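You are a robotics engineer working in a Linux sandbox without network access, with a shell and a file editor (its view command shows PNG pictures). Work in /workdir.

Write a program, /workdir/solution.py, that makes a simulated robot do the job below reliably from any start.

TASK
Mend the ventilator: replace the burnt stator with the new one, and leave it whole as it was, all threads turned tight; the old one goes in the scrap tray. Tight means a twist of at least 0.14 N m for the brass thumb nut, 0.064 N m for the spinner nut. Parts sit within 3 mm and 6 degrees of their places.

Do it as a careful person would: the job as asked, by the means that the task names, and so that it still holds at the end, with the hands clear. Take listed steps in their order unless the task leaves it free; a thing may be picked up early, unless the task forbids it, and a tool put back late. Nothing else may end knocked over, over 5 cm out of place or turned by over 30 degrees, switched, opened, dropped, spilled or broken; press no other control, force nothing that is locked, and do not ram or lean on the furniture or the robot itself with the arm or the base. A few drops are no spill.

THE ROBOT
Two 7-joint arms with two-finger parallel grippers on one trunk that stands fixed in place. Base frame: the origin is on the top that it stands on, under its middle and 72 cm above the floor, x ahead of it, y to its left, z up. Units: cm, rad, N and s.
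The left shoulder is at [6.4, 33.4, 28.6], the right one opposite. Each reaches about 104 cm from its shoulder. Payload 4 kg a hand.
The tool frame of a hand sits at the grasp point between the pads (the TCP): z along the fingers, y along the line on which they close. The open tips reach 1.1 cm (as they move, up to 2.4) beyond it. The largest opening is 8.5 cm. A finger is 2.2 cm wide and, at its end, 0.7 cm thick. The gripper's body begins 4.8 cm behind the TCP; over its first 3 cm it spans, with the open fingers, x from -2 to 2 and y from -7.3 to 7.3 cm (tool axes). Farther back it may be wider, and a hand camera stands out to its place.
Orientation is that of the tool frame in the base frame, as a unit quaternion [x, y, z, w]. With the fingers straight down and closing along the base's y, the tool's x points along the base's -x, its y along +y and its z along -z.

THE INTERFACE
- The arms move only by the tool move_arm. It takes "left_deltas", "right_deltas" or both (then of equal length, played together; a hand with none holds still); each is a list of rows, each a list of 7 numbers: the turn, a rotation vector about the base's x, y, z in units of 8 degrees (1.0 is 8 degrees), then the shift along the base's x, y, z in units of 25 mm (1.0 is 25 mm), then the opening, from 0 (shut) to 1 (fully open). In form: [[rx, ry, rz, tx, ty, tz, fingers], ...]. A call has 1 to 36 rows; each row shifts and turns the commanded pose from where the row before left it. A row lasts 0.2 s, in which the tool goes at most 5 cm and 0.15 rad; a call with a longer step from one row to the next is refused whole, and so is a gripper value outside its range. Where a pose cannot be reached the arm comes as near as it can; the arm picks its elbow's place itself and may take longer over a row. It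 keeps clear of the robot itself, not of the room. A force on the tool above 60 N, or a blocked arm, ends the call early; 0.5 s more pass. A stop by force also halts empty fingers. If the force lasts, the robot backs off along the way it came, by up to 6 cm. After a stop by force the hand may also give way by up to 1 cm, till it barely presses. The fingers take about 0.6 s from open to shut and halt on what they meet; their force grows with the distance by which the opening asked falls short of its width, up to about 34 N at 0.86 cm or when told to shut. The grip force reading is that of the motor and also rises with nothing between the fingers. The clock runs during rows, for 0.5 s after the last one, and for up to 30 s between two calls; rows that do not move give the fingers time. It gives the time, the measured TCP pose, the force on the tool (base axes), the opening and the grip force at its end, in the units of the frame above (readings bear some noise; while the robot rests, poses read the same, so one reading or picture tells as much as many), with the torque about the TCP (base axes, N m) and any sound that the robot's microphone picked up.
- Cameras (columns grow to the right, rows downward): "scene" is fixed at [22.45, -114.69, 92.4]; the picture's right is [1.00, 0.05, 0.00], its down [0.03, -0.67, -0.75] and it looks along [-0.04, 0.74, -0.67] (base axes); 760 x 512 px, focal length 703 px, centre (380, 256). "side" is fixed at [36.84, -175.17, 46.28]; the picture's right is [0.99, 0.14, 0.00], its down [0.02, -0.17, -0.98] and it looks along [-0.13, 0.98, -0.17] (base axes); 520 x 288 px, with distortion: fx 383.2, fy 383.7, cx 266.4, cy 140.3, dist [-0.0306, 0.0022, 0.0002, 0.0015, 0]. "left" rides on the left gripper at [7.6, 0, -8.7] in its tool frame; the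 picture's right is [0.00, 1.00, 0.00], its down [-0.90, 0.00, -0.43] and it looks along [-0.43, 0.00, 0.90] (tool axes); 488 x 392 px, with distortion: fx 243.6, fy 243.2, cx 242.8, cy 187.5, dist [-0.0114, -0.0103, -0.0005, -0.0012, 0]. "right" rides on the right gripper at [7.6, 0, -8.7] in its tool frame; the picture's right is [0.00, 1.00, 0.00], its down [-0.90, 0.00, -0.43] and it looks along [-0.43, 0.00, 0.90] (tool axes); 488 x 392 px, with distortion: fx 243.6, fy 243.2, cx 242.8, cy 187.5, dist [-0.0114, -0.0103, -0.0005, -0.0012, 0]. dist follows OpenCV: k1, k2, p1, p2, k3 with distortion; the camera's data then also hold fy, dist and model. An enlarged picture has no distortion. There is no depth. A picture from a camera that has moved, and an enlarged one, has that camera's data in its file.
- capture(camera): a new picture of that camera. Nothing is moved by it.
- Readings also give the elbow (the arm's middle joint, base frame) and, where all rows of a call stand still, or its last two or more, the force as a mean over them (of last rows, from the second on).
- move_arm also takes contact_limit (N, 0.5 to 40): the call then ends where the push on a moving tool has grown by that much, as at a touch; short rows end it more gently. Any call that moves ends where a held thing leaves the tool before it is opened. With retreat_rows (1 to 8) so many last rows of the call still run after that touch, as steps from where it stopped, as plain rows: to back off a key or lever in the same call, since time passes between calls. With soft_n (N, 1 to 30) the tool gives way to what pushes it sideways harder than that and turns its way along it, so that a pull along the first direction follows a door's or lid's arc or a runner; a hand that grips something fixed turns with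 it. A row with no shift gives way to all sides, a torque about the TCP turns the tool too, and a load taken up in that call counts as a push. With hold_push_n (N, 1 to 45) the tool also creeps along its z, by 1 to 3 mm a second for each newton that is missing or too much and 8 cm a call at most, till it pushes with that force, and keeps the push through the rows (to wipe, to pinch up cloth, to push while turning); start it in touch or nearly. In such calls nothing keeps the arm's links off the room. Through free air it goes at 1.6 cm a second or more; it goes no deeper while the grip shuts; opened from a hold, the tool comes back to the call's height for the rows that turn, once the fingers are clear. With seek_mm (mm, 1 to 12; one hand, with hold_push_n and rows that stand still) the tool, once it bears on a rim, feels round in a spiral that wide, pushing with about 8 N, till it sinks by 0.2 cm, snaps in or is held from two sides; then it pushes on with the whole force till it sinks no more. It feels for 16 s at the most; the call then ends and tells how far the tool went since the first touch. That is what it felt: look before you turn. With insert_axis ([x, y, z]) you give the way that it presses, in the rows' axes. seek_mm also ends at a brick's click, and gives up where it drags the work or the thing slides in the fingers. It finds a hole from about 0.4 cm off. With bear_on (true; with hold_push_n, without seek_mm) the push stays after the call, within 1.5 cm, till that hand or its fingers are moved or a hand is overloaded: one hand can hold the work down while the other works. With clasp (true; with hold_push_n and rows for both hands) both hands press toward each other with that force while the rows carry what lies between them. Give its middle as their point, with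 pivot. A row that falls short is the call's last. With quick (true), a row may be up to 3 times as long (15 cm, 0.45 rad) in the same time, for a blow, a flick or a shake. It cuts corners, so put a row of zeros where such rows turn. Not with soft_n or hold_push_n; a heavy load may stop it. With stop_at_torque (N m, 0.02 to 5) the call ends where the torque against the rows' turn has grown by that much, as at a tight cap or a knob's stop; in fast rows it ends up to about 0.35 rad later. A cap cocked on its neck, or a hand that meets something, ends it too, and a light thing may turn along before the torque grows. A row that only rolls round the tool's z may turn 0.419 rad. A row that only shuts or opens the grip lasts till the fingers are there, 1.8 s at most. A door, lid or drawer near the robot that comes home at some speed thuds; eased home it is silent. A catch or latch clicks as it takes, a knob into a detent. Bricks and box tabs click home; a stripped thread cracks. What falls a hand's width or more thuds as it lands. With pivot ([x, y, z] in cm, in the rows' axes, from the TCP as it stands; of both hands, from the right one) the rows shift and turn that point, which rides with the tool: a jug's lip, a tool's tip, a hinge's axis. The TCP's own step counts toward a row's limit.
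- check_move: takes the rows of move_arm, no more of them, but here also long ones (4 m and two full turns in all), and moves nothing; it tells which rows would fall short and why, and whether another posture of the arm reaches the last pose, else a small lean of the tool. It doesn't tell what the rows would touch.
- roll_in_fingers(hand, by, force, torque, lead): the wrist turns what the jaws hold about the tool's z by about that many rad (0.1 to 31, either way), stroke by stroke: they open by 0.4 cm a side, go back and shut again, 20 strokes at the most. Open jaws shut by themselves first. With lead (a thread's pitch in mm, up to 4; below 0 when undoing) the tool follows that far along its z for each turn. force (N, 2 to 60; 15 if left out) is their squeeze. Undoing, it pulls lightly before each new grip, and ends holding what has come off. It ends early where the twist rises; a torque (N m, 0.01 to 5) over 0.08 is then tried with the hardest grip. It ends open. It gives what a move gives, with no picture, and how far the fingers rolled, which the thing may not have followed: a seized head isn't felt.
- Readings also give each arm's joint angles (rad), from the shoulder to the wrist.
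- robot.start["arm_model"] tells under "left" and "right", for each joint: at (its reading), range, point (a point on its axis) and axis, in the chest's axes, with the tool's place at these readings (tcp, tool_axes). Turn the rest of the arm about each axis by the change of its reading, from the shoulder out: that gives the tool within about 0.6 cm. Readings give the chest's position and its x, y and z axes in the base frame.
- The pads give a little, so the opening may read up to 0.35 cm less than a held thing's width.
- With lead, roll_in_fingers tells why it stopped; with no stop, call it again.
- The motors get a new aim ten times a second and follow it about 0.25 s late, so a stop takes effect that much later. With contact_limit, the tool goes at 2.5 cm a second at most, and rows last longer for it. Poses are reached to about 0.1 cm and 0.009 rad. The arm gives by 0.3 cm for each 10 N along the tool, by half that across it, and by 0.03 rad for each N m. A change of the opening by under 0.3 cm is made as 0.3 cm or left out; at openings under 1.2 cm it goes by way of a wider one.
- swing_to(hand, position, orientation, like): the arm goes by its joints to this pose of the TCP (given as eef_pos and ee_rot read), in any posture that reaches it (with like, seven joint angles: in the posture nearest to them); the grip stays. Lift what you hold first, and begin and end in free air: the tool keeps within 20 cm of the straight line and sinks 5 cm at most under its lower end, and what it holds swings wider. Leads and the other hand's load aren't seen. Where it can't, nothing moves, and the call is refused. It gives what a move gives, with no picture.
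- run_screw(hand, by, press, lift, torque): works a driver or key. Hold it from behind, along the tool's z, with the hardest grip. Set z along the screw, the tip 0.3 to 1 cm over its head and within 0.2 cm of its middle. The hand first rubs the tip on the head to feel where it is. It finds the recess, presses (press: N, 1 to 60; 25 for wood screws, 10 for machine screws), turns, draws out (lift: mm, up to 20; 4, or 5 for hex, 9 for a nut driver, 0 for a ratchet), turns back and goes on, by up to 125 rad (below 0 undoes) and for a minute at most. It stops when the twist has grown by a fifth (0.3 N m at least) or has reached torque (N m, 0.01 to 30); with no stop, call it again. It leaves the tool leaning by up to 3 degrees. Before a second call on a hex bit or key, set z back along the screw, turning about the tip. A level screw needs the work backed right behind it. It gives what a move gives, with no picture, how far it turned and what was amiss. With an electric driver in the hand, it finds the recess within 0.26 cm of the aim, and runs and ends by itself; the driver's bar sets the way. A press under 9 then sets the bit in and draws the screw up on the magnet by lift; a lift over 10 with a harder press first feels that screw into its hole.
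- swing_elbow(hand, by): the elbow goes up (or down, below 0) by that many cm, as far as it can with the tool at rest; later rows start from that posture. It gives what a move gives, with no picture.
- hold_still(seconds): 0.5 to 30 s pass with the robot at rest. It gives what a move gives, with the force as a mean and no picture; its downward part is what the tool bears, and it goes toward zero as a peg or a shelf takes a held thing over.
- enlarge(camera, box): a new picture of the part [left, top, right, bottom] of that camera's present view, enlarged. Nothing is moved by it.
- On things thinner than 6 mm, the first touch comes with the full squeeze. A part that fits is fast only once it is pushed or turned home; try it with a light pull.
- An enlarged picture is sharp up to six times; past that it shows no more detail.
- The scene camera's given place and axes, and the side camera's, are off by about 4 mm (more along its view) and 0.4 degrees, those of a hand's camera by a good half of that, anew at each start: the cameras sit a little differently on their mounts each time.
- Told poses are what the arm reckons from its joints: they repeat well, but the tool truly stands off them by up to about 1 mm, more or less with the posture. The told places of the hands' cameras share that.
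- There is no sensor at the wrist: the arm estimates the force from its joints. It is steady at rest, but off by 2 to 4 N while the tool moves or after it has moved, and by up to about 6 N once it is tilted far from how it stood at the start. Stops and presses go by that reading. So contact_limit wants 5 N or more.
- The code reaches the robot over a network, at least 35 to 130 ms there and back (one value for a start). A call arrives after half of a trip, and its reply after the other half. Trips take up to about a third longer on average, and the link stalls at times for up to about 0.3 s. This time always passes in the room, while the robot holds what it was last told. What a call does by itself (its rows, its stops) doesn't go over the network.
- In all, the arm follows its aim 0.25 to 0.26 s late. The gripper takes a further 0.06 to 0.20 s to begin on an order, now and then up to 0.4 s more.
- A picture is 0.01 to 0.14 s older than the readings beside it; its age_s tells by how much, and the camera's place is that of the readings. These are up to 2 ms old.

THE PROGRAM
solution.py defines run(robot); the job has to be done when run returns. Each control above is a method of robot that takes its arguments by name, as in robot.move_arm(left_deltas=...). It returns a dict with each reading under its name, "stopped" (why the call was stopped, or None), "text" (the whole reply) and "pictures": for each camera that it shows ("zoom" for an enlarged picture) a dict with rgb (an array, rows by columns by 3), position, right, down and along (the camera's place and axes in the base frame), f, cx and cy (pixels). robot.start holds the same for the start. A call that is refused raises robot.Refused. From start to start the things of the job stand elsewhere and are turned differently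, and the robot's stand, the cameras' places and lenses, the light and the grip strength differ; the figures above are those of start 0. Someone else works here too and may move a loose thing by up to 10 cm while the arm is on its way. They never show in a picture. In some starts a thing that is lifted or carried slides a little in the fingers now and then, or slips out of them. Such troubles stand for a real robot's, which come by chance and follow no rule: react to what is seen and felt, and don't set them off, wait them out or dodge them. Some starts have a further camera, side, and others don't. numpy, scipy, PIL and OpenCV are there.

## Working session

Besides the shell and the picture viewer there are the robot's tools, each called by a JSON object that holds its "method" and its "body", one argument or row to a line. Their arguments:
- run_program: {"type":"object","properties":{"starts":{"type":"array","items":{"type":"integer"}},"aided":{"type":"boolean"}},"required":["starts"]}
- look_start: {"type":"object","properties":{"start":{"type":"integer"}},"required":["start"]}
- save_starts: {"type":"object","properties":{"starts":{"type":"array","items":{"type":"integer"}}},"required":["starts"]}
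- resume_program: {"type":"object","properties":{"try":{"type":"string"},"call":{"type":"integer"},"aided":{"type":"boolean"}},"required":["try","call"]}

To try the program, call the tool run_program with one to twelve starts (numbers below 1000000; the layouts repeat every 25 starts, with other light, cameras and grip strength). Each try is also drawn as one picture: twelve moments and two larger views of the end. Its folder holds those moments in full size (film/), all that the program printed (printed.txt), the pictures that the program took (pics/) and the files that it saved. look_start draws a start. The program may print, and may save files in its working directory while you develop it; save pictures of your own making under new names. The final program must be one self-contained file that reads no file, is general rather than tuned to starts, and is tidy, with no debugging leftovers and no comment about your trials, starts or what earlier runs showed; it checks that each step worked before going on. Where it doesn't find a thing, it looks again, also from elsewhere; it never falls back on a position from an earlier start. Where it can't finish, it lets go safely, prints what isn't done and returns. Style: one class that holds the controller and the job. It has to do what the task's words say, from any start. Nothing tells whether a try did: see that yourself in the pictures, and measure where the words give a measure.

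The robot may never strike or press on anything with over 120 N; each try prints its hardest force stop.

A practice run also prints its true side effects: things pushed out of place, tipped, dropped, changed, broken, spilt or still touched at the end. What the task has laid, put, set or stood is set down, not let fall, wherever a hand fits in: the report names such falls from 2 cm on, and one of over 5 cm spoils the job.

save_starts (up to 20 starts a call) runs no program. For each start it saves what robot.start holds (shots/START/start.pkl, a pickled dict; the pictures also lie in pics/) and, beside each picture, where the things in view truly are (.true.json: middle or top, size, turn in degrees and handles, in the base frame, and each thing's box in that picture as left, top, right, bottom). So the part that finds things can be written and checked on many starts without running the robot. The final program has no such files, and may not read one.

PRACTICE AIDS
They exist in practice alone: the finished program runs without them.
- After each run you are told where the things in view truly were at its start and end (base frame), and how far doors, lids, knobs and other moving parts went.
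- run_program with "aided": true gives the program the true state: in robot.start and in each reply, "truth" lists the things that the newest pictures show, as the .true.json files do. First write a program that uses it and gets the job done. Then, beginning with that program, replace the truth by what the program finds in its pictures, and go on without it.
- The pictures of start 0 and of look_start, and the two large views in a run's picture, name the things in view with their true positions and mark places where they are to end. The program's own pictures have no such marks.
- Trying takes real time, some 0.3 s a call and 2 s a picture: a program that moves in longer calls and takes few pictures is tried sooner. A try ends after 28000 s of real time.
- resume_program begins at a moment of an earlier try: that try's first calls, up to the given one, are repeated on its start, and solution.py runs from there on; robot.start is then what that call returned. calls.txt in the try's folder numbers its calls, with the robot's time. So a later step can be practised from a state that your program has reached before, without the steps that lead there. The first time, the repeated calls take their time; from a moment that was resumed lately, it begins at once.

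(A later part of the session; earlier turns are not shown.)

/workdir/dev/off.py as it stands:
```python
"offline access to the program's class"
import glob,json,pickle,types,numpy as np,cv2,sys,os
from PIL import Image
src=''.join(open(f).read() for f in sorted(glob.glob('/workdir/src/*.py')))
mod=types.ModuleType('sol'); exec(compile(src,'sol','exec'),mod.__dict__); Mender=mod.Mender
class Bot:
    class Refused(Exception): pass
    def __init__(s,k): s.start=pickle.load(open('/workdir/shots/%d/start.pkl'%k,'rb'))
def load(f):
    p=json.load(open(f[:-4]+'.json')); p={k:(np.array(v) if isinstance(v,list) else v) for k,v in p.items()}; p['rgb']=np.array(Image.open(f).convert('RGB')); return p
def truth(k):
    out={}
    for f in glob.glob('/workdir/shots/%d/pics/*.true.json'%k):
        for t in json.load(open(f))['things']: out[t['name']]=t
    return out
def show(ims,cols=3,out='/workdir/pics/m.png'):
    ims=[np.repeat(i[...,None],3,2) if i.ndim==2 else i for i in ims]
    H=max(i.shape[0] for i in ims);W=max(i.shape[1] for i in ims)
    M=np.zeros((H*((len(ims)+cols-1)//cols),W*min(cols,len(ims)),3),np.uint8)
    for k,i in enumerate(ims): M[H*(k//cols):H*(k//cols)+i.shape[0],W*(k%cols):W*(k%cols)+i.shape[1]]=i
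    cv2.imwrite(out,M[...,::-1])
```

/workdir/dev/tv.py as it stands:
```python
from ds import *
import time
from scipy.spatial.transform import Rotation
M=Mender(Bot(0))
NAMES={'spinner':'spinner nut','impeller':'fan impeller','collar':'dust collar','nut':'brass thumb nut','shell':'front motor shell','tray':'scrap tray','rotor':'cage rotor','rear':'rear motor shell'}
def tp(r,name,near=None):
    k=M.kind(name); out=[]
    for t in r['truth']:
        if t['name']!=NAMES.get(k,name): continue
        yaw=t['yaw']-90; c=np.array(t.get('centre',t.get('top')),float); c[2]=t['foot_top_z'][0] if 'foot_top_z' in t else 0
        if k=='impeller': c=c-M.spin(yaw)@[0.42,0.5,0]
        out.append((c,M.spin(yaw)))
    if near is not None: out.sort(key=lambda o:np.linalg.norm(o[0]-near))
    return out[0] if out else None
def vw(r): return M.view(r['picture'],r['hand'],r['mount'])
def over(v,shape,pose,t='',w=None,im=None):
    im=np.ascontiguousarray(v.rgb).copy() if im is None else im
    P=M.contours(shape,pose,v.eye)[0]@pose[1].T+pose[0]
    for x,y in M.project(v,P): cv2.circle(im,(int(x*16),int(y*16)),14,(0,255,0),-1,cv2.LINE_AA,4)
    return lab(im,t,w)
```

{"method": "run_program", "body": {
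  "starts": [56,57,59,61,64,66,69,71],
  "aided": true
}}

```text
start 56: the program ran to its end; ended at 2568 s after 1669 calls; force stops 0; side effects: none; picture: runs/027_start56/film.png
truly, at the start (base frame, cm): rear motor shell middle [19.2, 25.0, 5.0], turned 90.0 degrees; new stator middle [17.4, 8.5, 2.2], turned 115.0 degrees; cage rotor middle [19.2, 25.0, 7.6], turned 90.0 degrees; front motor shell middle [19.2, 25.0, 7.0], turned 90.0 degrees; fan impeller middle [19.6, 25.5, 12.1], turned 90.0 degrees; dust collar middle [19.2, 25.0, 9.5], turned 90.0 degrees; brass thumb nut middle [22.2, 22.0, 8.3], turned 90.0 degrees; brass thumb nut middle [16.3, 27.9, 8.3], turned 90.0 degrees; spinner nut middle [19.2, 25.0, 15.0], turned 90.0 degrees; burnt stator middle [19.2, 25.0, 4.3], turned 90.0 degrees; scrap tray top [20.7, 54.0, 0.4], turned -90.0 degrees; scrap tray middle [20.7, 54.0, 1.3], turned 90.0 degrees
truly, at the end (base frame, cm): 
se
[1526 2339s] LOST shell ['front mot [10.5, 13.3, 1.9] y-13 t174']
[1526 2339s] regain shell
[1526 2339s] search shell
[1549 2368s]    guesses shell [[10.3, 13.3, 2.0], [6.4, 32.4, 0.8], [-7.5, 16.8, 0.8]] recs to 258
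[1549 2368s] examine shell [10.3, 13.29, 2.0]
[1577 2397s]       free fit 4 views [10.45, 13.35, 1.35] tilt 4 toward -89 a 0.44 cpu 92
[1577 2397s]    examined shell True ([10.45, 13.31, 1.8], 0, 0.42) stands TRUE ['front mot [10.5, 13.3, 1.9] y-13 t174'] rec 266
[1577 2397s] install shell
[1585 2436s]    seat shell 0.49 ('err', [-0.02, -0.01]) -0.2 ['rear moto [19.2, 25.0, 5.0] y90 t0', 'cage roto [19.2, 25.0, 7.6] y111 t0']
[1585 2436s] take shell right 0 31.84
[1591 2441s]    inspect shell False 0.32 [10.45, 13.31, 0.0] err [-0.05, 0.01, 0.3] 89.8 tilt 174  rec 268
[1595 2443s]    try shell False 0.09 [6.63, 32.07, 0.0] err [-3.87, 18.77, 0.3] 89.8 tilt 174  rec 270
[1597 2448s]    try shell False 0.32 [10.1, 13.0, 0.0] err [-0.4, -0.3, 0.3] 89.8 tilt 174  rec 271
[1599 2452s]    try shell False 0.11 [-9.83, 27.3, 0.0] err [-20.33, 14.0, 0.3] 89.8 tilt 174  rec 272
[1599 2452s] lose shell
[1599 2452s]     take -> False
[1600 2452s] LOST shell ['front mot [10.5, 13.3, 1.9] y-13 t174']
[1600 2452s] regain shell
[1600 2452s] search shell
[1623 2481s]    guesses shell [[10.3, 12.9, 2.0], [-7.5, 16.8, 0.8], [6.4, 32.0, 0.8]] recs to 276
[1623 2481s] examine shell [10.3, 12.94, 2.0]
[1651 2511s]       free fit 4 views [10.57, 13.05, 2.09] tilt 161 toward -77 a 0.42 cpu 92
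[1651 2511s]    examined shell True ([10.57, 13.05, 2.09], 161, None) lost TRUE ['front mot [10.5, 13.3, 1.9] y-13 t174'] rec 284
[1651 2511s] stand_up shell right yaw 102.0 lean -15 -> 45 left 101 width 7.36 rating -10.7 to [16.5, 5.0, 0.0] 132.0
[1661 2555s] put_aside right ([16.5, 5.0, 0.0], 132.0)
[1661 2555s] set_down right [16.5, 5.0, 0.0] 132.0
[1665 2561s] lose shell
[1669 2568s] lose shell
[1669 2568s] FAILED RuntimeError('the step regain (shell) fails again and again')
Traceback (most recent call last):
  File "solution.py", line 1891, in practise
    try: getattr(m,job)(); tap.say('DONE')
         ~~~~~~~~~~~~~~^^
  File "solution.py", line 1949, in mend
    super().mend(); s.robot.capture(camera='scene'); s.robot.say([brief(t) for t in s.robot.truth])
    ~~~~~~~~~~~~^^
  File "solution.py", line 1800, in mend
    raise RuntimeError("the step %s (%s) fails again and again" % (step[0].__name__, step[1]))
RuntimeError: the step regain (shell) fails again and again

start 57: the program ran to its end; ended at 2190 s after 1372 calls; force stops 0; side effects: none; picture: runs/027_start57/film.png
truly, at the start (base frame, cm): rear motor shell middle [14.2, -10.0, 5.0], turned 90.0 degrees; new stator middle [2.8, -21.0, 2.2], turned 103.0 degrees; front motor shell middle [14.2, -10.0, 7.0], turned 90.0 degrees; fan impeller middle [14.6, -9.5, 12.1], turned 90.0 degrees; dust collar middle [14.2, -10.0, 9.5], turned 90.0 degrees; brass thumb nut middle [17.1, -13.0, 8.3], turned 90.0 degrees; brass thumb nut middle [11.2, -7.1, 8.3], turned 90.0 degrees; spinner nut middle [14.2, -10.0, 15.0], turned 90.0 degrees; burnt stator middle [14.2, -10.0, 4.3], turned 90.0 degrees; scrap tray top [15.7, 19.0, 0.4], turned -90.0 degrees
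truly, at the end (base frame, cm): rear motor shell middle [14.2, -10.0, 5.0], turned 90.0 degrees; new stator middle [14.3, -10.0, 4.3], turned 90.0 degrees; cage rotor middle [14.2, -10.0, 7.6], turned 83.0 degrees; front motor shell middle [14.3, -10.0, 7.0], turned -90.0 degrees; fan impeller middle [14.6, -9.5, 12.1], turned 88.0 degrees; dust collar middle [14.3, -10.0, 9.5], turned 94.0 degrees; brass thumb nut middle [17.2, -12.9, 8.3], turned 173.0 degrees; brass thumb nut middle [11.3, -7.0, 8.3], turned -180.0 degrees; spinner nut middle [14.2, -10.0, 15.0], turned -157.0 degrees; burnt stator middle [15.7, 19.0, 2.6], turned 90.0 degrees; scrap tray top [15.7, 19.0, 0.4], turned -90.0 degrees
eft 0 270.17
[1202 1946s]    inspect collar True 0.76 [-2.88, -11.39, 0.0] err [0.02, -0.09, 0.0]  tilt 0  rec 153
[1207 1954s] insert left 270.17
[1213 1959s]    held collar True 0.47 moved [0.01, 0.01, 0.0] tilt 0.0 err [0.09, 0.01, 0.03]  tilt 0 rec 154
[1220 1971s]    inspect collar True 0.63 [14.4, -9.98, 8.8] err [0.1, -0.08, 0.0]  tilt 0 built rec 155
[1220 1971s] install impeller
[1225 1975s]    seat impeller 0.48 ('err', [0.15, 0.02]) 22.4 ['rear moto [14.2, -10.0, 5.0] y90 t0', 'cage roto [14.3, -10.0, 7.6] y113 t0']
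[1225 1975s] take impeller left 0 280.96
[1231 1979s]    inspect impeller True 0.69 [22.58, -29.49, 0.0] err [0.2, -0.03, 0.0] 1.0 tilt 0  rec 158
[1239 1989s] insert left 292.39
[1245 1995s]    held impeller True 0.51 moved [-0.05, 0.03, 0.0] tilt 0.2 err [0.11, -0.03, 0.1] 0.5 tilt 0 rec 159
[1257 2009s]    inspect impeller True 0.64 [14.39, -10.0, 10.4] err [0.09, -0.08, 0.0] 0.1 tilt 0 built rec 161
[1257 2009s] install spinner
[1261 2013s]    seat spinner 0.63 ('err', [0.18, 0.03]) 0.2 ['rear moto [14.2, -10.0, 5.0] y90 t0', 'cage roto [14.3, -10.0, 7.6] y113 t0']
[1261 2013s] take spinner left 0 209.97
[1271 2025s]    inspect spinner True 0.43 [-5.97, -29.41, 0.0] err [0.13, -0.01, 0.0]  tilt 0  rec 163
[1277 2033s] insert left 570.17
[1290 2046s]    held spinner True 0.39 moved [0.02, 0.04, 0.0] tilt 0.2 err [0.07, -0.04, -0.06]  tilt 0 rec 164
[1299 2054s]    inspect spinner True 0.42 [14.4, -9.99, 14.04] err [0.1, 0.01, -0.06]  tilt 0 built rec 166
[1299 2054s] screw_on spinner
[1305 2060s]    inspect spinner True 0.36 [14.37, -9.97, 14.04] err [0.07, 0.03, -0.06]  tilt 0 built rec 168
[1311 2067s] bar_blades ('spinner', 282, 0, 120)
[1314 2074s] wind ('spinner', 282, 0, 120) -2.5 0.4
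[1323 2112s] tighten ('spinner', 282, 0, 120)
[1327 2138s] comes_off ('spinner', 282, 0, 120)
[1332 2144s]     comes_off -> False
[1361 2173s] centred; first 0 ['cage roto [14.2, -10.0, 7.6] y83 t0', 'fan impel [14.6, -9.5, 12.1] y88 t0']
[1363 2177s] withdraw
[1370 2187s] swing left
[1372 2189s] ['rear moto [14.2, -10.0, 5.0] y90 t0', 'new stato [14.3, -10.0, 4.3] y90 t0', 'cage roto [14.2, -10.0, 7.6] y83 t0', 'front mot [14.3, -10.0, 7.0] y-90 t0', 'fan impel [14.6, -9.5, 12.1] y88 t0', 'dust coll [14.3, -10.0, 9.5] y94 t0', 'brass thu [17.2, -12.9, 8.3] y173 t0', 'brass thu [11.3, -7.0, 8.3] y-180 t0', 'spinner n [14.2, -10.0, 15.0] y-157 t0', 'burnt sta [15.7, 19.0, 2.6] y90 t0', 'scrap tra [15.7, 19.0, 0.4] y-90 tNone']
[1372 2189s] DONE

start 59: the program ran to its end; ended at 1056 s after 785 calls; force stops 0; side effects: fan impeller on the floor; fan spinner on the floor; picture: runs/027_start59/film.png
truly, at the start (base frame, cm): rear motor shell middle [9.2, -15.0, 5.0], turned 90.0 degrees; new stator middle [-6.2, -40.8, 2.2], turned 127.0 degrees; front motor shell middle [9.2, -15.0, 7.0], turned 90.0 degrees; fan impeller middle [9.6, -14.5, 12.1], turned 90.0 degrees; dust collar middle [9.2, -15.0, 9.5], turned 90.0 degrees; brass thumb nut middle [12.1, -18.0, 8.3], turned 90.0 degrees; brass thumb nut middle [6.2, -12.1, 8.3], turned 90.0 degrees; spinner nut middle [9.2, -15.0, 15.0], turned 90.0 degrees; burnt stator middle [9.2, -15.0, 4.3], turned 90.0 degrees; scrap tray top [10.7, 14.0, 0.4], turned -90.0 degrees
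truly, at the end (base frame, cm): rear motor shell middle [9.1, -15.0, 5.0], turned 90.0 degrees; new stator middle [-6.2, -40.8, 2.2], turned 127.0 degrees; cage rotor middle [9.2, -15.0, 7.6], turned 96.0 degrees; front motor shell middle [9.1, -15.0, 7.0], turned 90.0 degrees; fan impeller middle [112.0, -26.8, -70.3], turned -73.0 degrees; dust collar middle [9.1, -15.0, 9.5], turned 66.0 degrees; brass thumb nut middle [12.1, -17.9, 8.3], turned 90.0 degrees; brass thumb nut middle [6.2, -12.0, 8.3], turned 90.0 degrees; spinner nut middle [322.5, -14.5, -70.6], turned 31.0 degrees; burnt stator middle [9.1, -15.0, 4.3], turned 90.0 degrees; scrap tray top [10.7, 14.0, 0.4], turned -90.0 degrees; winding wire reel middle [-38.8, 42.0, 3.5], turned -60.0 degrees
thing left the tool; the commanded pose is now the measured one']
[374 533s] lose impeller
[375 534s]    ! move_arm ['heard: thud']
[377 536s] LOST impeller ['fan impel [112.0, -26.8, -70.3] y-73 t0']
[377 536s] regain impeller
[377 536s] search impeller
[398 559s]    guesses impeller [] recs to 57
[417 586s]    guesses impeller [] recs to 61
[434 602s]    guesses impeller [] recs to 65
[453 617s]    guesses impeller [] recs to 69
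[462 632s] swing left
[488 664s]    guesses impeller [] recs to 73
[513 702s]    guesses impeller [] recs to 77
[541 740s]    guesses impeller [] recs to 81
[568 776s]    guesses impeller [] recs to 85
[597 818s]    guesses impeller [] recs to 89
[619 843s]    guesses impeller [] recs to 93
[639 873s]    guesses impeller [] recs to 97
[657 893s]    guesses impeller [] recs to 101
[661 899s] swing right
[686 932s]    guesses impeller [] recs to 105
[722 978s]    guesses impeller [] recs to 109
[733 995s] swing left
[754 1022s]    guesses impeller [] recs to 113
[785 1056s]    guesses impeller [] recs to 117
[785 1056s] FAILED RuntimeError('the impeller is nowhere to be seen')
Traceback (most recent call last):
  File "solution.py", line 1891, in practise
    try: getattr(m,job)(); tap.say('DONE')
         ~~~~~~~~~~~~~~^^
  File "solution.py", line 1949, in mend
    super().mend(); s.robot.capture(camera='scene'); s.robot.say([brief(t) for t in s.robot.truth])
    ~~~~~~~~~~~~^^
  File "solution.py", line 1802, in mend
    self.attempt(*step)
    ~~~~~~~~~~~~^^^^^^^
  File "solution.py", line 1782, in attempt
    step(argument)
    ~~~~^^^^^^^^^^
  File "solution.py", line 1923, in regain
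    s.robot.capture(camera='scene'); s.robot.say('LOST',name,[brief(t) for t in s.robot.truth if t['name']==NAMES.get(s.kind(name),name)]); return super().regain(name)
                                                                                                                                                   ~~~~~~~~~~~~~~^^^^^^
  File "solution.py", line 1884, in wrapper
    s.robot.say(_n,*map(fmt,a)); r=_f(s,*a,**k)
                                   ~~^^^^^^^^^^
  File "solution.py", line 1520, in regain
    self.search(name)
    ~~~~~~~~~~~^^^^^^
  File "solution.py", line 1884, in wrapper
    s.robot.say(_n,*map(fmt,a)); r=_f(s,*a,**k)
                                   ~~^^^^^^^^^^
  File "solution.py", line 1129, in search
    raise RuntimeError("the %s is nowhere to be seen" % name)
RuntimeError: the impeller is nowhere to be seen

start 61: the program ran to its end; ended at 2493 s after 1589 calls; force stops 0; side effects: none; picture: runs/027_start61/film.png
truly, at the start (base frame, cm): rear motor shell middle [19.2, -15.0, 5.0], turned 90.0 degrees; new stator middle [19.1, -34.1, 2.2], turned -87.0 degrees; cage rotor middle [19.2, -15.0, 7.6], turned 90.0 degrees; front motor shell middle [19.2, -15.0, 7.0], turned 90.0 degrees; fan impeller middle [19.6, -14.5, 12.1], turned 90.0 degrees; brass thumb nut middle [22.1, -18.0, 8.3], turned 90.0 degrees; brass thumb nut middle [16.2, -12.1, 8.3], turned 90.0 degrees; spinner nut middle [19.2, -15.0, 15.0], turned 90.0 degrees; burnt stator middle [19.2, -15.0, 4.3], turned 90.0 degrees; scrap tray top [20.7, 14.0, 0.4], turned -90.0 degrees
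truly, at the end (base frame, cm): rear motor shell middle [19.2, -15.0, 5.0], turned 90.0 degrees; new stator middle [19.1, -15.1, 4.3], turned -90.0 degrees; cage rotor middle [19.2, -15.1, 7.6], turned 85.0 degrees; front motor shell middle [19.2, -15.1, 7.0], turned 90.0 degrees; fan impeller middle [19.5, -14.5, 12.1], turned 89.0 degrees; brass thumb nut middle [22.1, -18.0, 8.3], turned 153.0 degrees; brass thumb nut middle [16.2, -12.1, 8.3], turned -115.0 degrees; spinner nut middle [19.2, -15.1, 15.0], turned -65.0 degrees; burnt stator middle [20.7, 13.8, 2.6], turned 90.0 degrees; scrap tray top [20.7, 14.0, 0.4], turned -90.0 degrees
mpeller 0.42 ('err', [-0.03, 0.02]) 39.9 ['rear moto [19.2, -15.1, 5.0] y90 t0', 'cage roto [19.2, -15.1, 7.6] y134 t0']
[1395 2214s] take impeller left 0 33.54
[1408 2226s]    inspect impeller True 0.68 [27.65, 50.5, 0.0] err [0.02, -0.05, 0.0] -0.2 tilt 0  rec 193
[1416 2236s] insert left 39.94
[1425 2250s]    held impeller True 0.49 moved [-0.0, -0.07, 0.0] tilt 0.2 err [0.04, -0.0, 0.0] 0.2 tilt 0 rec 194
[1437 2263s]    inspect impeller True 0.63 [19.21, -15.07, 10.4] err [0.02, 0.08, 0.0] -0.0 tilt 0 built rec 196
[1437 2263s] install spinner
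[1441 2266s]    seat spinner 0.63 ('err', [0.03, 0.02]) -0.1 ['rear moto [19.2, -15.1, 5.0] y90 t0', 'cage roto [19.2, -15.1, 7.6] y134 t0']
[1441 2266s] take spinner left 0 59.8
[1445 2270s]    inspect spinner True 0.39 [18.07, 1.84, 0.0] err [-0.03, -0.06, 0.0]  tilt 0  rec 198
[1453 2279s] insert left 59.92
[1459 2285s]    held spinner True 0.35 moved [-0.02, -0.04, -0.0] tilt 0.1 err [-0.05, -0.04, -0.05]  tilt 0 rec 199
[1459 2285s] FORCED spinner at [19.2, -15.1, 15.2] speed 0
[1461 2288s] lose spinner
[1464 2291s] LOST spinner ['spinner n [19.2, -15.1, 15.2] y-15 t0']
[1464 2291s] regain spinner
[1484 2312s]    guesses spinner [[19.2, -15.0, 15.2], [2.6, -4.3, 3.2], [4.7, -1.8, 3.2]] recs to 203
[1484 2312s] examine spinner [19.24, -15.04, 15.2]
[1514 2347s]       free fit 4 views [19.19, -15.07, 15.32] tilt 1 toward 27 a 0.43 cpu 5
[1514 2347s]    examined spinner True ([19.19, -15.08, 15.19], 0, 0.44) built TRUE ['spinner n [19.2, -15.1, 15.2] y-15 t0'] rec 211
[1514 2347s] screw_on spinner
[1522 2362s]    inspect spinner True 0.43 [19.17, -15.06, 14.04] err [-0.03, 0.04, -0.06]  tilt 0 built rec 213
[1526 2368s] bar_blades ('spinner', 288, 0, 120)
[1529 2374s] wind ('spinner', 288, 0, 120) -2.5 0.4
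[1538 2411s] tighten ('spinner', 288, 0, 120)
[1542 2437s] comes_off ('spinner', 288, 0, 120)
[1547 2445s]     comes_off -> False
[1576 2474s] centred; first 0 ['cage roto [19.2, -15.1, 7.6] y85 t0', 'fan impel [19.5, -14.5, 12.1] y89 t0']
[1578 2478s] withdraw
[1587 2490s] swing left
[1589 2492s] ['rear moto [19.2, -15.0, 5.0] y90 t0', 'new stato [19.1, -15.1, 4.3] y-90 t0', 'cage roto [19.2, -15.1, 7.6] y85 t0', 'front mot [19.2, -15.1, 7.0] y90 t0', 'fan impel [19.5, -14.5, 12.1] y89 t0', 'brass thu [22.1, -18.0, 8.3] y153 t0', 'brass thu [16.2, -12.1, 8.3] y-115 t0', 'spinner n [19.2, -15.1, 15.0] y-65 t0', 'burnt sta [20.7, 13.8, 2.6] y90 t0', 'scrap tra [20.7, 14.0, 0.4] y-90 tNone']
[1589 2492s] DONE

start 64: the program ran to its end; ended at 180 s after 141 calls; force stops 0; side effects: none; picture: runs/027_start64/film.png
truly, at the start (base frame, cm): rear motor shell middle [19.2, -25.0, 5.0], turned 90.0 degrees; new stator middle [12.4, -45.9, 2.2], turned 147.0 degrees; front motor shell middle [19.2, -25.0, 7.0], turned 90.0 degrees; fan impeller middle [19.6, -24.5, 12.1], turned 90.0 degrees; dust collar middle [19.2, -25.0, 9.5], turned 90.0 degrees; brass thumb nut middle [22.1, -27.9, 8.3], turned 90.0 degrees; brass thumb nut middle [16.3, -22.1, 8.3], turned 90.0 degrees; spinner nut middle [19.2, -25.0, 15.0], turned 90.0 degrees; burnt stator middle [19.2, -25.0, 4.3], turned 90.0 degrees; scrap tray top [20.7, 4.0, 0.4], turned -90.0 degrees; scrap tray middle [20.7, 4.0, 1.3], turned 90.0 degrees
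truly, at the end (base frame, cm): rear motor shell middle [19.2, -25.0, 5.0], turned 90.0 degrees; new stator middle [12.4, -45.9, 2.2], turned 147.0 degrees; front motor shell middle [19.2, -25.0, 7.0], turned 90.0 degrees; fan impeller middle [19.6, -24.5, 12.1], turned 90.0 degrees; dust collar middle [19.2, -25.0, 9.5], turned 90.0 degrees; brass thumb nut middle [22.1, -27.9, 8.3], turned 90.0 degrees; brass thumb nut middle [16.3, -22.1, 8.3], turned 90.0 degrees; spinner nut middle [19.2, -25.0, 15.0], turned 90.0 degrees; burnt stator middle [19.2, -25.0, 4.3], turned 90.0 degrees; scrap tray top [20.7, 4.0, 0.4], turned -90.0 degrees; leaflet middle [-15.8, -30.8, 13.3], turned 107.0 degrees; scrap tray middle [20.7, 4.0, 1.3], turned 90.0 degrees
[11 22s] swing left
[28 36s]    try new stator False 0.22 [17.46, 0.84, 0.0] err [5.06, 46.74, 0.0] 33.0 tilt 0  rec 3
[37 44s]    try new stator True 0.51 [12.6, -45.43, -0.0] err [0.2, 0.47, -0.0] -0.4 tilt 0  rec 5
[52 60s]    try tray True 0.39 [20.95, 4.39, 0.0] err [0.25, 0.39, 0.0] 0.0 tilt None  rec 8
[105 125s] swing left
[141 180s] FAILED RuntimeError("the left hand's camera shows too little of the bench")
Traceback (most recent call last):
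  File "solution.py", line 1891, in practise
    try: getattr(m,job)(); tap.say('DONE')
         ~~~~~~~~~~~~~~^^
  File "solution.py", line 1949, in mend
    super().mend(); s.robot.capture(camera='scene'); s.robot.say([brief(t) for t in s.robot.truth])
    ~~~~~~~~~~~~^^
  File "solution.py", line 1790, in mend
    self.survey()
    ~~~~~~~~~~~^^
  File "solution.py", line 1918, in survey
    super().survey()
    ~~~~~~~~~~~~~~^^
  File "solution.py", line 1096, in survey
    raise RuntimeError("the %s hand's camera shows too little of the bench" % hand)
RuntimeError: the left hand's camera shows too little of the bench

start 66: the program ran to its end; ended at 547 s after 403 calls; force stops 0; side effects: none; picture: runs/027_start66/film.png
truly, at the start (base frame, cm): rear motor shell middle [14.2, -10.0, 5.0], turned 90.0 degrees; new stator middle [22.6, -39.3, 2.2], turned -179.0 degrees; front motor shell middle [14.2, -10.0, 7.0], turned 90.0 degrees; fan impeller middle [14.6, -9.5, 12.1], turned 90.0 degrees; dust collar middle [14.2, -10.0, 9.5], turned 90.0 degrees; brass thumb nut middle [17.1, -13.0, 8.3], turned 90.0 degrees; brass thumb nut middle [11.2, -7.1, 8.3], turned 90.0 degrees; spinner nut middle [14.2, -10.0, 15.0], turned 90.0 degrees; burnt stator middle [14.2, -10.0, 4.3], turned 90.0 degrees; scrap tray top [15.7, 19.0, 0.4], turned -90.0 degrees
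truly, at the end (base frame, cm): 
8, 0.8]
[310 418s]       free fit 4 views [-4.39, -22.35, 1.65] tilt 1 toward 15 a 0.59 cpu 30
[310 418s]    examined impeller True ([-4.37, -22.34, 1.7], 0, 0.59) stands TRUE ['fan impel [-4.4, -22.9, 1.8] y-124 t179'] rec 39
[310 418s] park collar
[310 418s] take collar left 0 269.98
[314 453s]    inspect collar True 0.68 [14.22, -10.01, 8.8] no truth built rec 40
[323 465s] put_aside left ([3.0, -11.5, 0.0], 239.98)
[323 465s] set_down left [3.0, -11.5, 0.0] 239.98
[325 466s] FORCED collar at [4.9, -11.4, 14.5] speed 10
[326 468s]    ! move_arm ['heard: thud']
[327 469s] lose collar
[330 472s] LOST collar []
[330 472s] regain collar
[330 472s] search collar
[350 495s]    guesses collar [[11.4, -12.6, 5.6], [-3.8, -4.8, 0.8], [6.4, -1.6, 10.4]] recs to 44
[350 495s] examine collar [11.37, -12.63, 5.6]
[378 526s]       free fit 2 views [11.51, -12.46, 4.3] tilt 105 toward -179 a 0.38 cpu 2
[378 526s]     examine -> False
[378 526s]    examined collar False False lost TRUE ['dust coll [14.2, -10.0, 9.5] y91 t0'] rec 52
[378 526s] examine collar [-3.79, -4.84, 0.8]
[403 547s]       free fit 4 views [-3.84, -5.04, 0.73] tilt 2 toward 142 a 0.60 cpu 3
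[403 547s]    examined collar True ([-3.83, -5.04, 0.7], 0, 0.58) lost TRUE ['dust coll [14.2, -10.0, 9.5] y91 t0'] rec 60
[403 547s] FAILED RuntimeError('no hand can get at the collar')
Traceback (most recent call last):
  File "solution.py", line 1891, in practise
    try: getattr(m,job)(); tap.say('DONE')
         ~~~~~~~~~~~~~~^^
  File "solution.py", line 1949, in mend
    super().mend(); s.robot.capture(camera='scene'); s.robot.say([brief(t) for t in s.robot.truth])
    ~~~~~~~~~~~~^^
  File "solution.py", line 1802, in mend
    self.attempt(*step)
    ~~~~~~~~~~~~^^^^^^^
  File "solution.py", line 1782, in attempt
    step(argument)
    ~~~~^^^^^^^^^^
  File "solution.py", line 1923, in regain
    s.robot.capture(camera='scene'); s.robot.say('LOST',name,[brief(t) for t in s.robot.truth if t['name']==NAMES.get(s.kind(name),name)]); return super().regain(name)
                                                                                                                                                   ~~~~~~~~~~~~~~^^^^^^
  File "solution.py", line 1884, in wrapper
    s.robot.say(_n,*map(fmt,a)); r=_f(s,*a,**k)
                                   ~~^^^^^^^^^^
  File "solution.py", line 1530, in regain
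    raise RuntimeError("no hand can get at the %s" % name)
RuntimeError: no hand can get at the collar

start 69: the program ran to its end; ended at 2164 s after 1412 calls; force stops 0; side effects: none; picture: runs/027_start69/film.png
truly, at the start (base frame, cm): rear motor shell middle [19.2, 25.0, 5.0], turned 90.0 degrees; new stator middle [0.5, 16.2, 2.2], turned -58.0 degrees; front motor shell middle [19.2, 25.0, 7.0], turned 90.0 degrees; fan impeller middle [19.6, 25.5, 12.1], turned 90.0 degrees; dust collar middle [19.2, 25.0, 9.5], turned 90.0 degrees; brass thumb nut middle [22.2, 22.0, 8.3], turned 90.0 degrees; brass thumb nut middle [16.3, 27.9, 8.3], turned 90.0 degrees; spinner nut middle [19.2, 25.0, 15.0], turned 90.0 degrees; burnt stator middle [19.2, 25.0, 4.3], turned 90.0 degrees; scrap tray top [20.7, 54.0, 0.4], turned -90.0 degrees; scrap tray middle [20.7, 54.0, 1.3], turned 90.0 degrees
truly, at the end (base frame, cm): rear motor shell middle [19.2, 25.0, 5.0], turned 90.0 degrees; new stator middle [19.1, 25.0, 4.3], turned 0.0 degrees; cage rotor middle [19.1, 25.0, 7.6], turned 84.0 degrees; front motor shell middle [19.1, 25.0, 7.0], turned 90.0 degrees; fan impeller middle [19.5, 25.5, 12.1], turned 87.0 degrees; dust collar middle [19.1, 25.0, 9.5], turned 94.0 degrees; brass thumb nut middle [22.1, 22.1, 8.3], turned -114.0 degrees; brass thumb nut middle [16.2, 28.0, 8.3], turned 88.0 degrees; spinner nut middle [19.1, 25.0, 15.0], turned -132.0 degrees; burnt stator middle [20.7, 54.1, 2.6], turned 90.0 degrees; scrap tray top [20.7, 54.0, 0.4], turned -90.0 degrees; scrap tray middle [20.7, 54.0, 1.3], turned 90.0 degrees
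[19.2, 25.0, 5.0] y90 t0', 'cage roto [19.2, 25.0, 7.6] y125 t0']
[1260 1952s] take impeller right 0 349.88
[1264 1955s]    inspect impeller False 0.15 [25.51, 3.71, 0.0] err [3.03, 0.63, 0.0] -0.1 tilt 0  rec 157
[1270 1959s]    try impeller True 0.65 [22.55, 3.26, 0.0] err [0.07, 0.17, 0.0] 0.5 tilt 0  rec 160
[1270 1959s]     take -> False
[1270 1959s] install impeller
[1274 1963s]    seat impeller 0.5 ('err', [-0.01, 0.12]) 31.3 ['rear moto [19.2, 25.0, 5.0] y90 t0', 'cage roto [19.2, 25.0, 7.6] y125 t0']
[1274 1963s] take impeller right 0 350.55
[1280 1968s]    inspect impeller True 0.71 [22.54, 3.27, 0.0] err [0.07, 0.18, 0.0] 0.2 tilt 0  rec 163
[1288 1979s] insert right 361.34
[1294 1986s]    held impeller True 0.52 moved [0.03, -0.06, 0.0] tilt 0.4 err [0.04, 0.12, 0.11] 0.6 tilt 0 rec 164
[1305 1999s]    inspect impeller True 0.71 [19.18, 25.13, 10.4] err [0.08, 0.17, 0.0] -0.1 tilt 0 built rec 166
[1305 1999s] install spinner
[1309 2001s]    seat spinner 0.7 ('err', [-0.02, 0.14]) 0.0 ['rear moto [19.2, 25.0, 5.0] y90 t0', 'cage roto [19.2, 25.0, 7.6] y125 t0']
[1309 2001s] take spinner right 0 -0.22
[1315 2005s]    inspect spinner True 0.44 [12.03, 9.66, 0.0] err [0.03, 0.06, 0.0]  tilt 0  rec 168
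[1322 2014s] insert right 360.03
[1328 2020s]    held spinner True 0.4 moved [-0.06, 0.07, 0.0] tilt 0.3 err [-0.04, 0.1, 0.05]  tilt 0 rec 169
[1338 2029s]    inspect spinner True 0.42 [19.22, 25.16, 14.04] err [0.02, 0.16, -0.06]  tilt 0 built rec 171
[1338 2029s] screw_on spinner
[1344 2033s]    inspect spinner True 0.42 [19.2, 25.13, 14.04] err [0.0, 0.13, -0.06]  tilt 0 built rec 173
[1350 2040s] bar_blades ('spinner', 24, 0, 120)
[1353 2047s] wind ('spinner', 24, 0, 120) -2.5 0.4
[1362 2086s] tighten ('spinner', 24, 0, 120)
[1366 2111s] comes_off ('spinner', 24, 0, 120)
[1371 2119s]     comes_off -> False
[1401 2148s] centred; first 0 ['cage roto [19.1, 25.0, 7.6] y84 t0', 'fan impel [19.5, 25.5, 12.1] y87 t0']
[1403 2153s] withdraw
[1410 2162s] swing right
[1412 2164s] ['rear moto [19.2, 25.0, 5.0] y90 t0', 'new stato [19.1, 25.0, 4.3] y0 t0', 'cage roto [19.1, 25.0, 7.6] y84 t0', 'front mot [19.1, 25.0, 7.0] y90 t0', 'fan impel [19.5, 25.5, 12.1] y87 t0', 'dust coll [19.1, 25.0, 9.5] y94 t0', 'brass thu [22.1, 22.1, 8.3] y-114 t0', 'brass thu [16.2, 28.0, 8.3] y88 t0', 'spinner n [19.1, 25.0, 15.0] y-132 t0', 'burnt sta [20.7, 54.1, 2.6] y90 t0', 'scrap tra [20.7, 54.0, 0.4] y-90 tNone', 'scrap tra [20.7, 54.0, 1.3] y90 t0']
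[1412 2164s] DONE

start 71: the program ran to its end; ended at 3030 s after 2225 calls; force stops 0; side effects: fan stator on the floor; picture: runs/027_start71/film.png
truly, at the start (base frame, cm): rear motor shell middle [19.2, -15.0, 5.0], turned 90.0 degrees; new stator middle [26.6, -29.2, 2.2], turned -163.0 degrees; front motor shell middle [19.2, -15.0, 7.0], turned 90.0 degrees; fan impeller middle [19.6, -14.5, 12.1], turned 90.0 degrees; dust collar middle [19.2, -15.0, 9.5], turned 90.0 degrees; brass thumb nut middle [22.1, -17.9, 8.3], turned 90.0 degrees; brass thumb nut middle [16.3, -12.1, 8.3], turned 90.0 degrees; spinner nut middle [19.2, -15.0, 15.0], turned 90.0 degrees; burnt stator middle [19.2, -15.0, 4.3], turned 90.0 degrees; scrap tray top [20.7, 14.0, 0.4], turned -90.0 degrees
truly, at the end (base frame, cm): 
2205 3006s]    ! hold_still ['hardest press of base, trunk or arm so far: 68 N', 'stops so far: 4']
[2207 3007s]    ! hold_still ['hardest press of base, trunk or arm so far: 68 N', 'stops so far: 4']
[2210 3010s]    ! move_arm ['hardest press of base, trunk or arm so far: 68 N', 'stops so far: 4']
[2212 3013s]    ! move_arm ['hardest press of base, trunk or arm so far: 68 N', 'stops so far: 4']
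[2214 3016s]    ! move_arm ['hardest press of base, trunk or arm so far: 68 N', 'stops so far: 4']
[2217 3021s]    ! move_arm ['hardest press of base, trunk or arm so far: 68 N', 'stops so far: 4']
[2220 3026s]    ! move_arm ['hardest press of base, trunk or arm so far: 68 N', 'stops so far: 4']
[2222 3029s]    ! hold_still ['hardest press of base, trunk or arm so far: 68 N', 'stops so far: 4']
[2224 3030s]    ! hold_still ['hardest press of base, trunk or arm so far: 68 N', 'stops so far: 4']
[2225 3030s]     examine -> False
[2225 3030s]    examined new stator False False lost TRUE ['new stato [109.7, -2.3, -69.4] y-177 t173'] rec 340
[2225 3030s] FAILED RuntimeError('the new stator is nowhere to be seen')
Traceback (most recent call last):
  File "solution.py", line 1891, in practise
    try: getattr(m,job)(); tap.say('DONE')
         ~~~~~~~~~~~~~~^^
  File "solution.py", line 1949, in mend
    super().mend(); s.robot.capture(camera='scene'); s.robot.say([brief(t) for t in s.robot.truth])
    ~~~~~~~~~~~~^^
  File "solution.py", line 1802, in mend
    self.attempt(*step)
    ~~~~~~~~~~~~^^^^^^^
  File "solution.py", line 1782, in attempt
    step(argument)
    ~~~~^^^^^^^^^^
  File "solution.py", line 1923, in regain
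    s.robot.capture(camera='scene'); s.robot.say('LOST',name,[brief(t) for t in s.robot.truth if t['name']==NAMES.get(s.kind(name),name)]); return super().regain(name)
                                                                                                                                                   ~~~~~~~~~~~~~~^^^^^^
  File "solution.py", line 1884, in wrapper
    s.robot.say(_n,*map(fmt,a)); r=_f(s,*a,**k)
                                   ~~^^^^^^^^^^
  File "solution.py", line 1520, in regain
    self.search(name)
    ~~~~~~~~~~~^^^^^^
  File "solution.py", line 1884, in wrapper
    s.robot.say(_n,*map(fmt,a)); r=_f(s,*a,**k)
                                   ~~^^^^^^^^^^
  File "solution.py", line 1129, in search
    raise RuntimeError("the %s is nowhere to be seen" % name)
RuntimeError: the new stator is nowhere to be seen
```

```bash
cd /workdir/dev; cat ds.py | head -40; cat t16.py | head -40; ls ../runs/027_start64 ../runs/027_start64/pics | head -60; grep '^#' ../runs/027_start64/log.txt | cut -c1-200
```

```text
"the recorded pictures"
import pickle,cv2,numpy as np,glob
from off import *
_c={}
def recs(run):
    run=run if isinstance(run,str) else '021_start%d'%run
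    if run not in _c:
        R=pickle.load(open(f'/workdir/runs/{run}/records.pkl','rb'))
        for i,r in enumerate(R): r['picture']['rgb']=cv2.imdecode(r['picture']['rgb'],1); r['i']=i; r['run']=run
        _c[run]=R
    return _c[run]
def lab(im,t,w=None):
    im=np.ascontiguousarray(im).copy()
    if w: im=cv2.resize(im,(w,int(im.shape[0]*w/im.shape[1])),interpolation=cv2.INTER_AREA)
    cv2.putText(im,t,(3,12),0,0.42,(255,0,255),1); return im
def sheet(run,idx,cols=5,w=380):
    R=recs(run); show([lab(R[i]['picture']['rgb'],'%d %s %s'%(i,R[i]['fn'],R[i]['name']),w) for i in idx],cols)
"free fits on the recorded falls"
from tv import *
def cases(run):
    R=recs(run); out=[]; cur=[]
    for r in R:
        if r['fn'] in('wide','fallen'): cur.append(r)
        elif cur and r['fn']!='snap': out.append(cur); cur=[]
    return out+([cur] if cur else [])
def true_of(c):
    name=c[0]['name']; z=[r for r in c if r['fn']=='fallen']; g=z[-1]['guess'][0]
    ts=[t for r in z for t in r['truth'] if t['name']==NAMES.get(M.kind(name),name) and np.linalg.norm(np.array(t['centre'])-g)<0.5]
    return ts[-1] if ts else None
if __name__=='__main__':
    rng=np.random.default_rng(0); ims=[]
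    for run in sys.argv[1:]:
        for c in cases('024_start'+run):
            t=true_of(c); name=c[0]['name']; k=M.kind(name)
            if not t or (t['tilt']==0 and k in('shell','stator') and rng.random()<0.6): continue
            z=[r for r in c if r['fn']=='fallen'][-3:]; vs=[vw(r) for r in z]; t0=time.time()
            mid=np.array(t['centre'])+rng.uniform(-1,1,3)*[0.25,0.25,0.8]
            p,a=M.fit_freely(vs,k,mid); cen=p[0]+p[1][:,2]*M.PARTS[k].height/2
            print(run,z[-1]['i'],name,'true',t['centre'],t['tilt'],'fit',(cen-t['centre']).round(2),round(np.degrees(np.arccos(min(1,p[1][2,2])))),'a %.2f'%a,'%.0fs'%(time.time()-t0),flush=True)
            if t['tilt']: ims+=[over(v,k,p,'%s %d'%(run,z[-1]['i']),250) for v in (vs*3)[:3]]
    show(ims,6,'/workdir/pics/m%s.png'%sys.argv[1])
../runs/027_start64:
calls.txt
chart.pkl
film
film.png
log.txt
pics
printed.txt
records.pkl
solution.py

../runs/027_start64/pics:
000_left.json
000_left.png
000_right.json
000_right.png
000_scene.json
000_scene.png
000_side.json
000_side.png
019_left.json
019_left.png
024_left.json
024_left.png
031_left.json
031_left.png
033_zoom.json
033_zoom.png
041_left.json
041_left.png
043_zoom.json
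043_zoom.png
054_right.json
054_right.png
059_right.json
059_right.png
061_zoom.json
061_zoom.png
066_right.json
066_right.png
073_right.json
073_right.png
090_left.json
090_left.png
096_left.json
096_left.png
103_left.json
103_left.png
113_left.json
113_left.png
131_right.json
131_right.png
135_right.json
135_right.png
140_right.json
140_right.png
154_left.json
154_left.png
160_left.json
160_left.png
# swing left
#    try new stator False 0.22 [17.46, 0.84, 0.0] err [5.06, 46.74, 0.0] 33.0 tilt 0  rec 3
#    try new stator True 0.51 [12.6, -45.43, -0.0] err [0.2, 0.47, -0.0] -0.4 tilt 0  rec 5
#    try tray True 0.39 [20.95, 4.39, 0.0] err [0.25, 0.39, 0.0] 0.0 tilt None  rec 8
# swing left
# FAILED RuntimeError("the left hand's camera shows too little of the bench")
```

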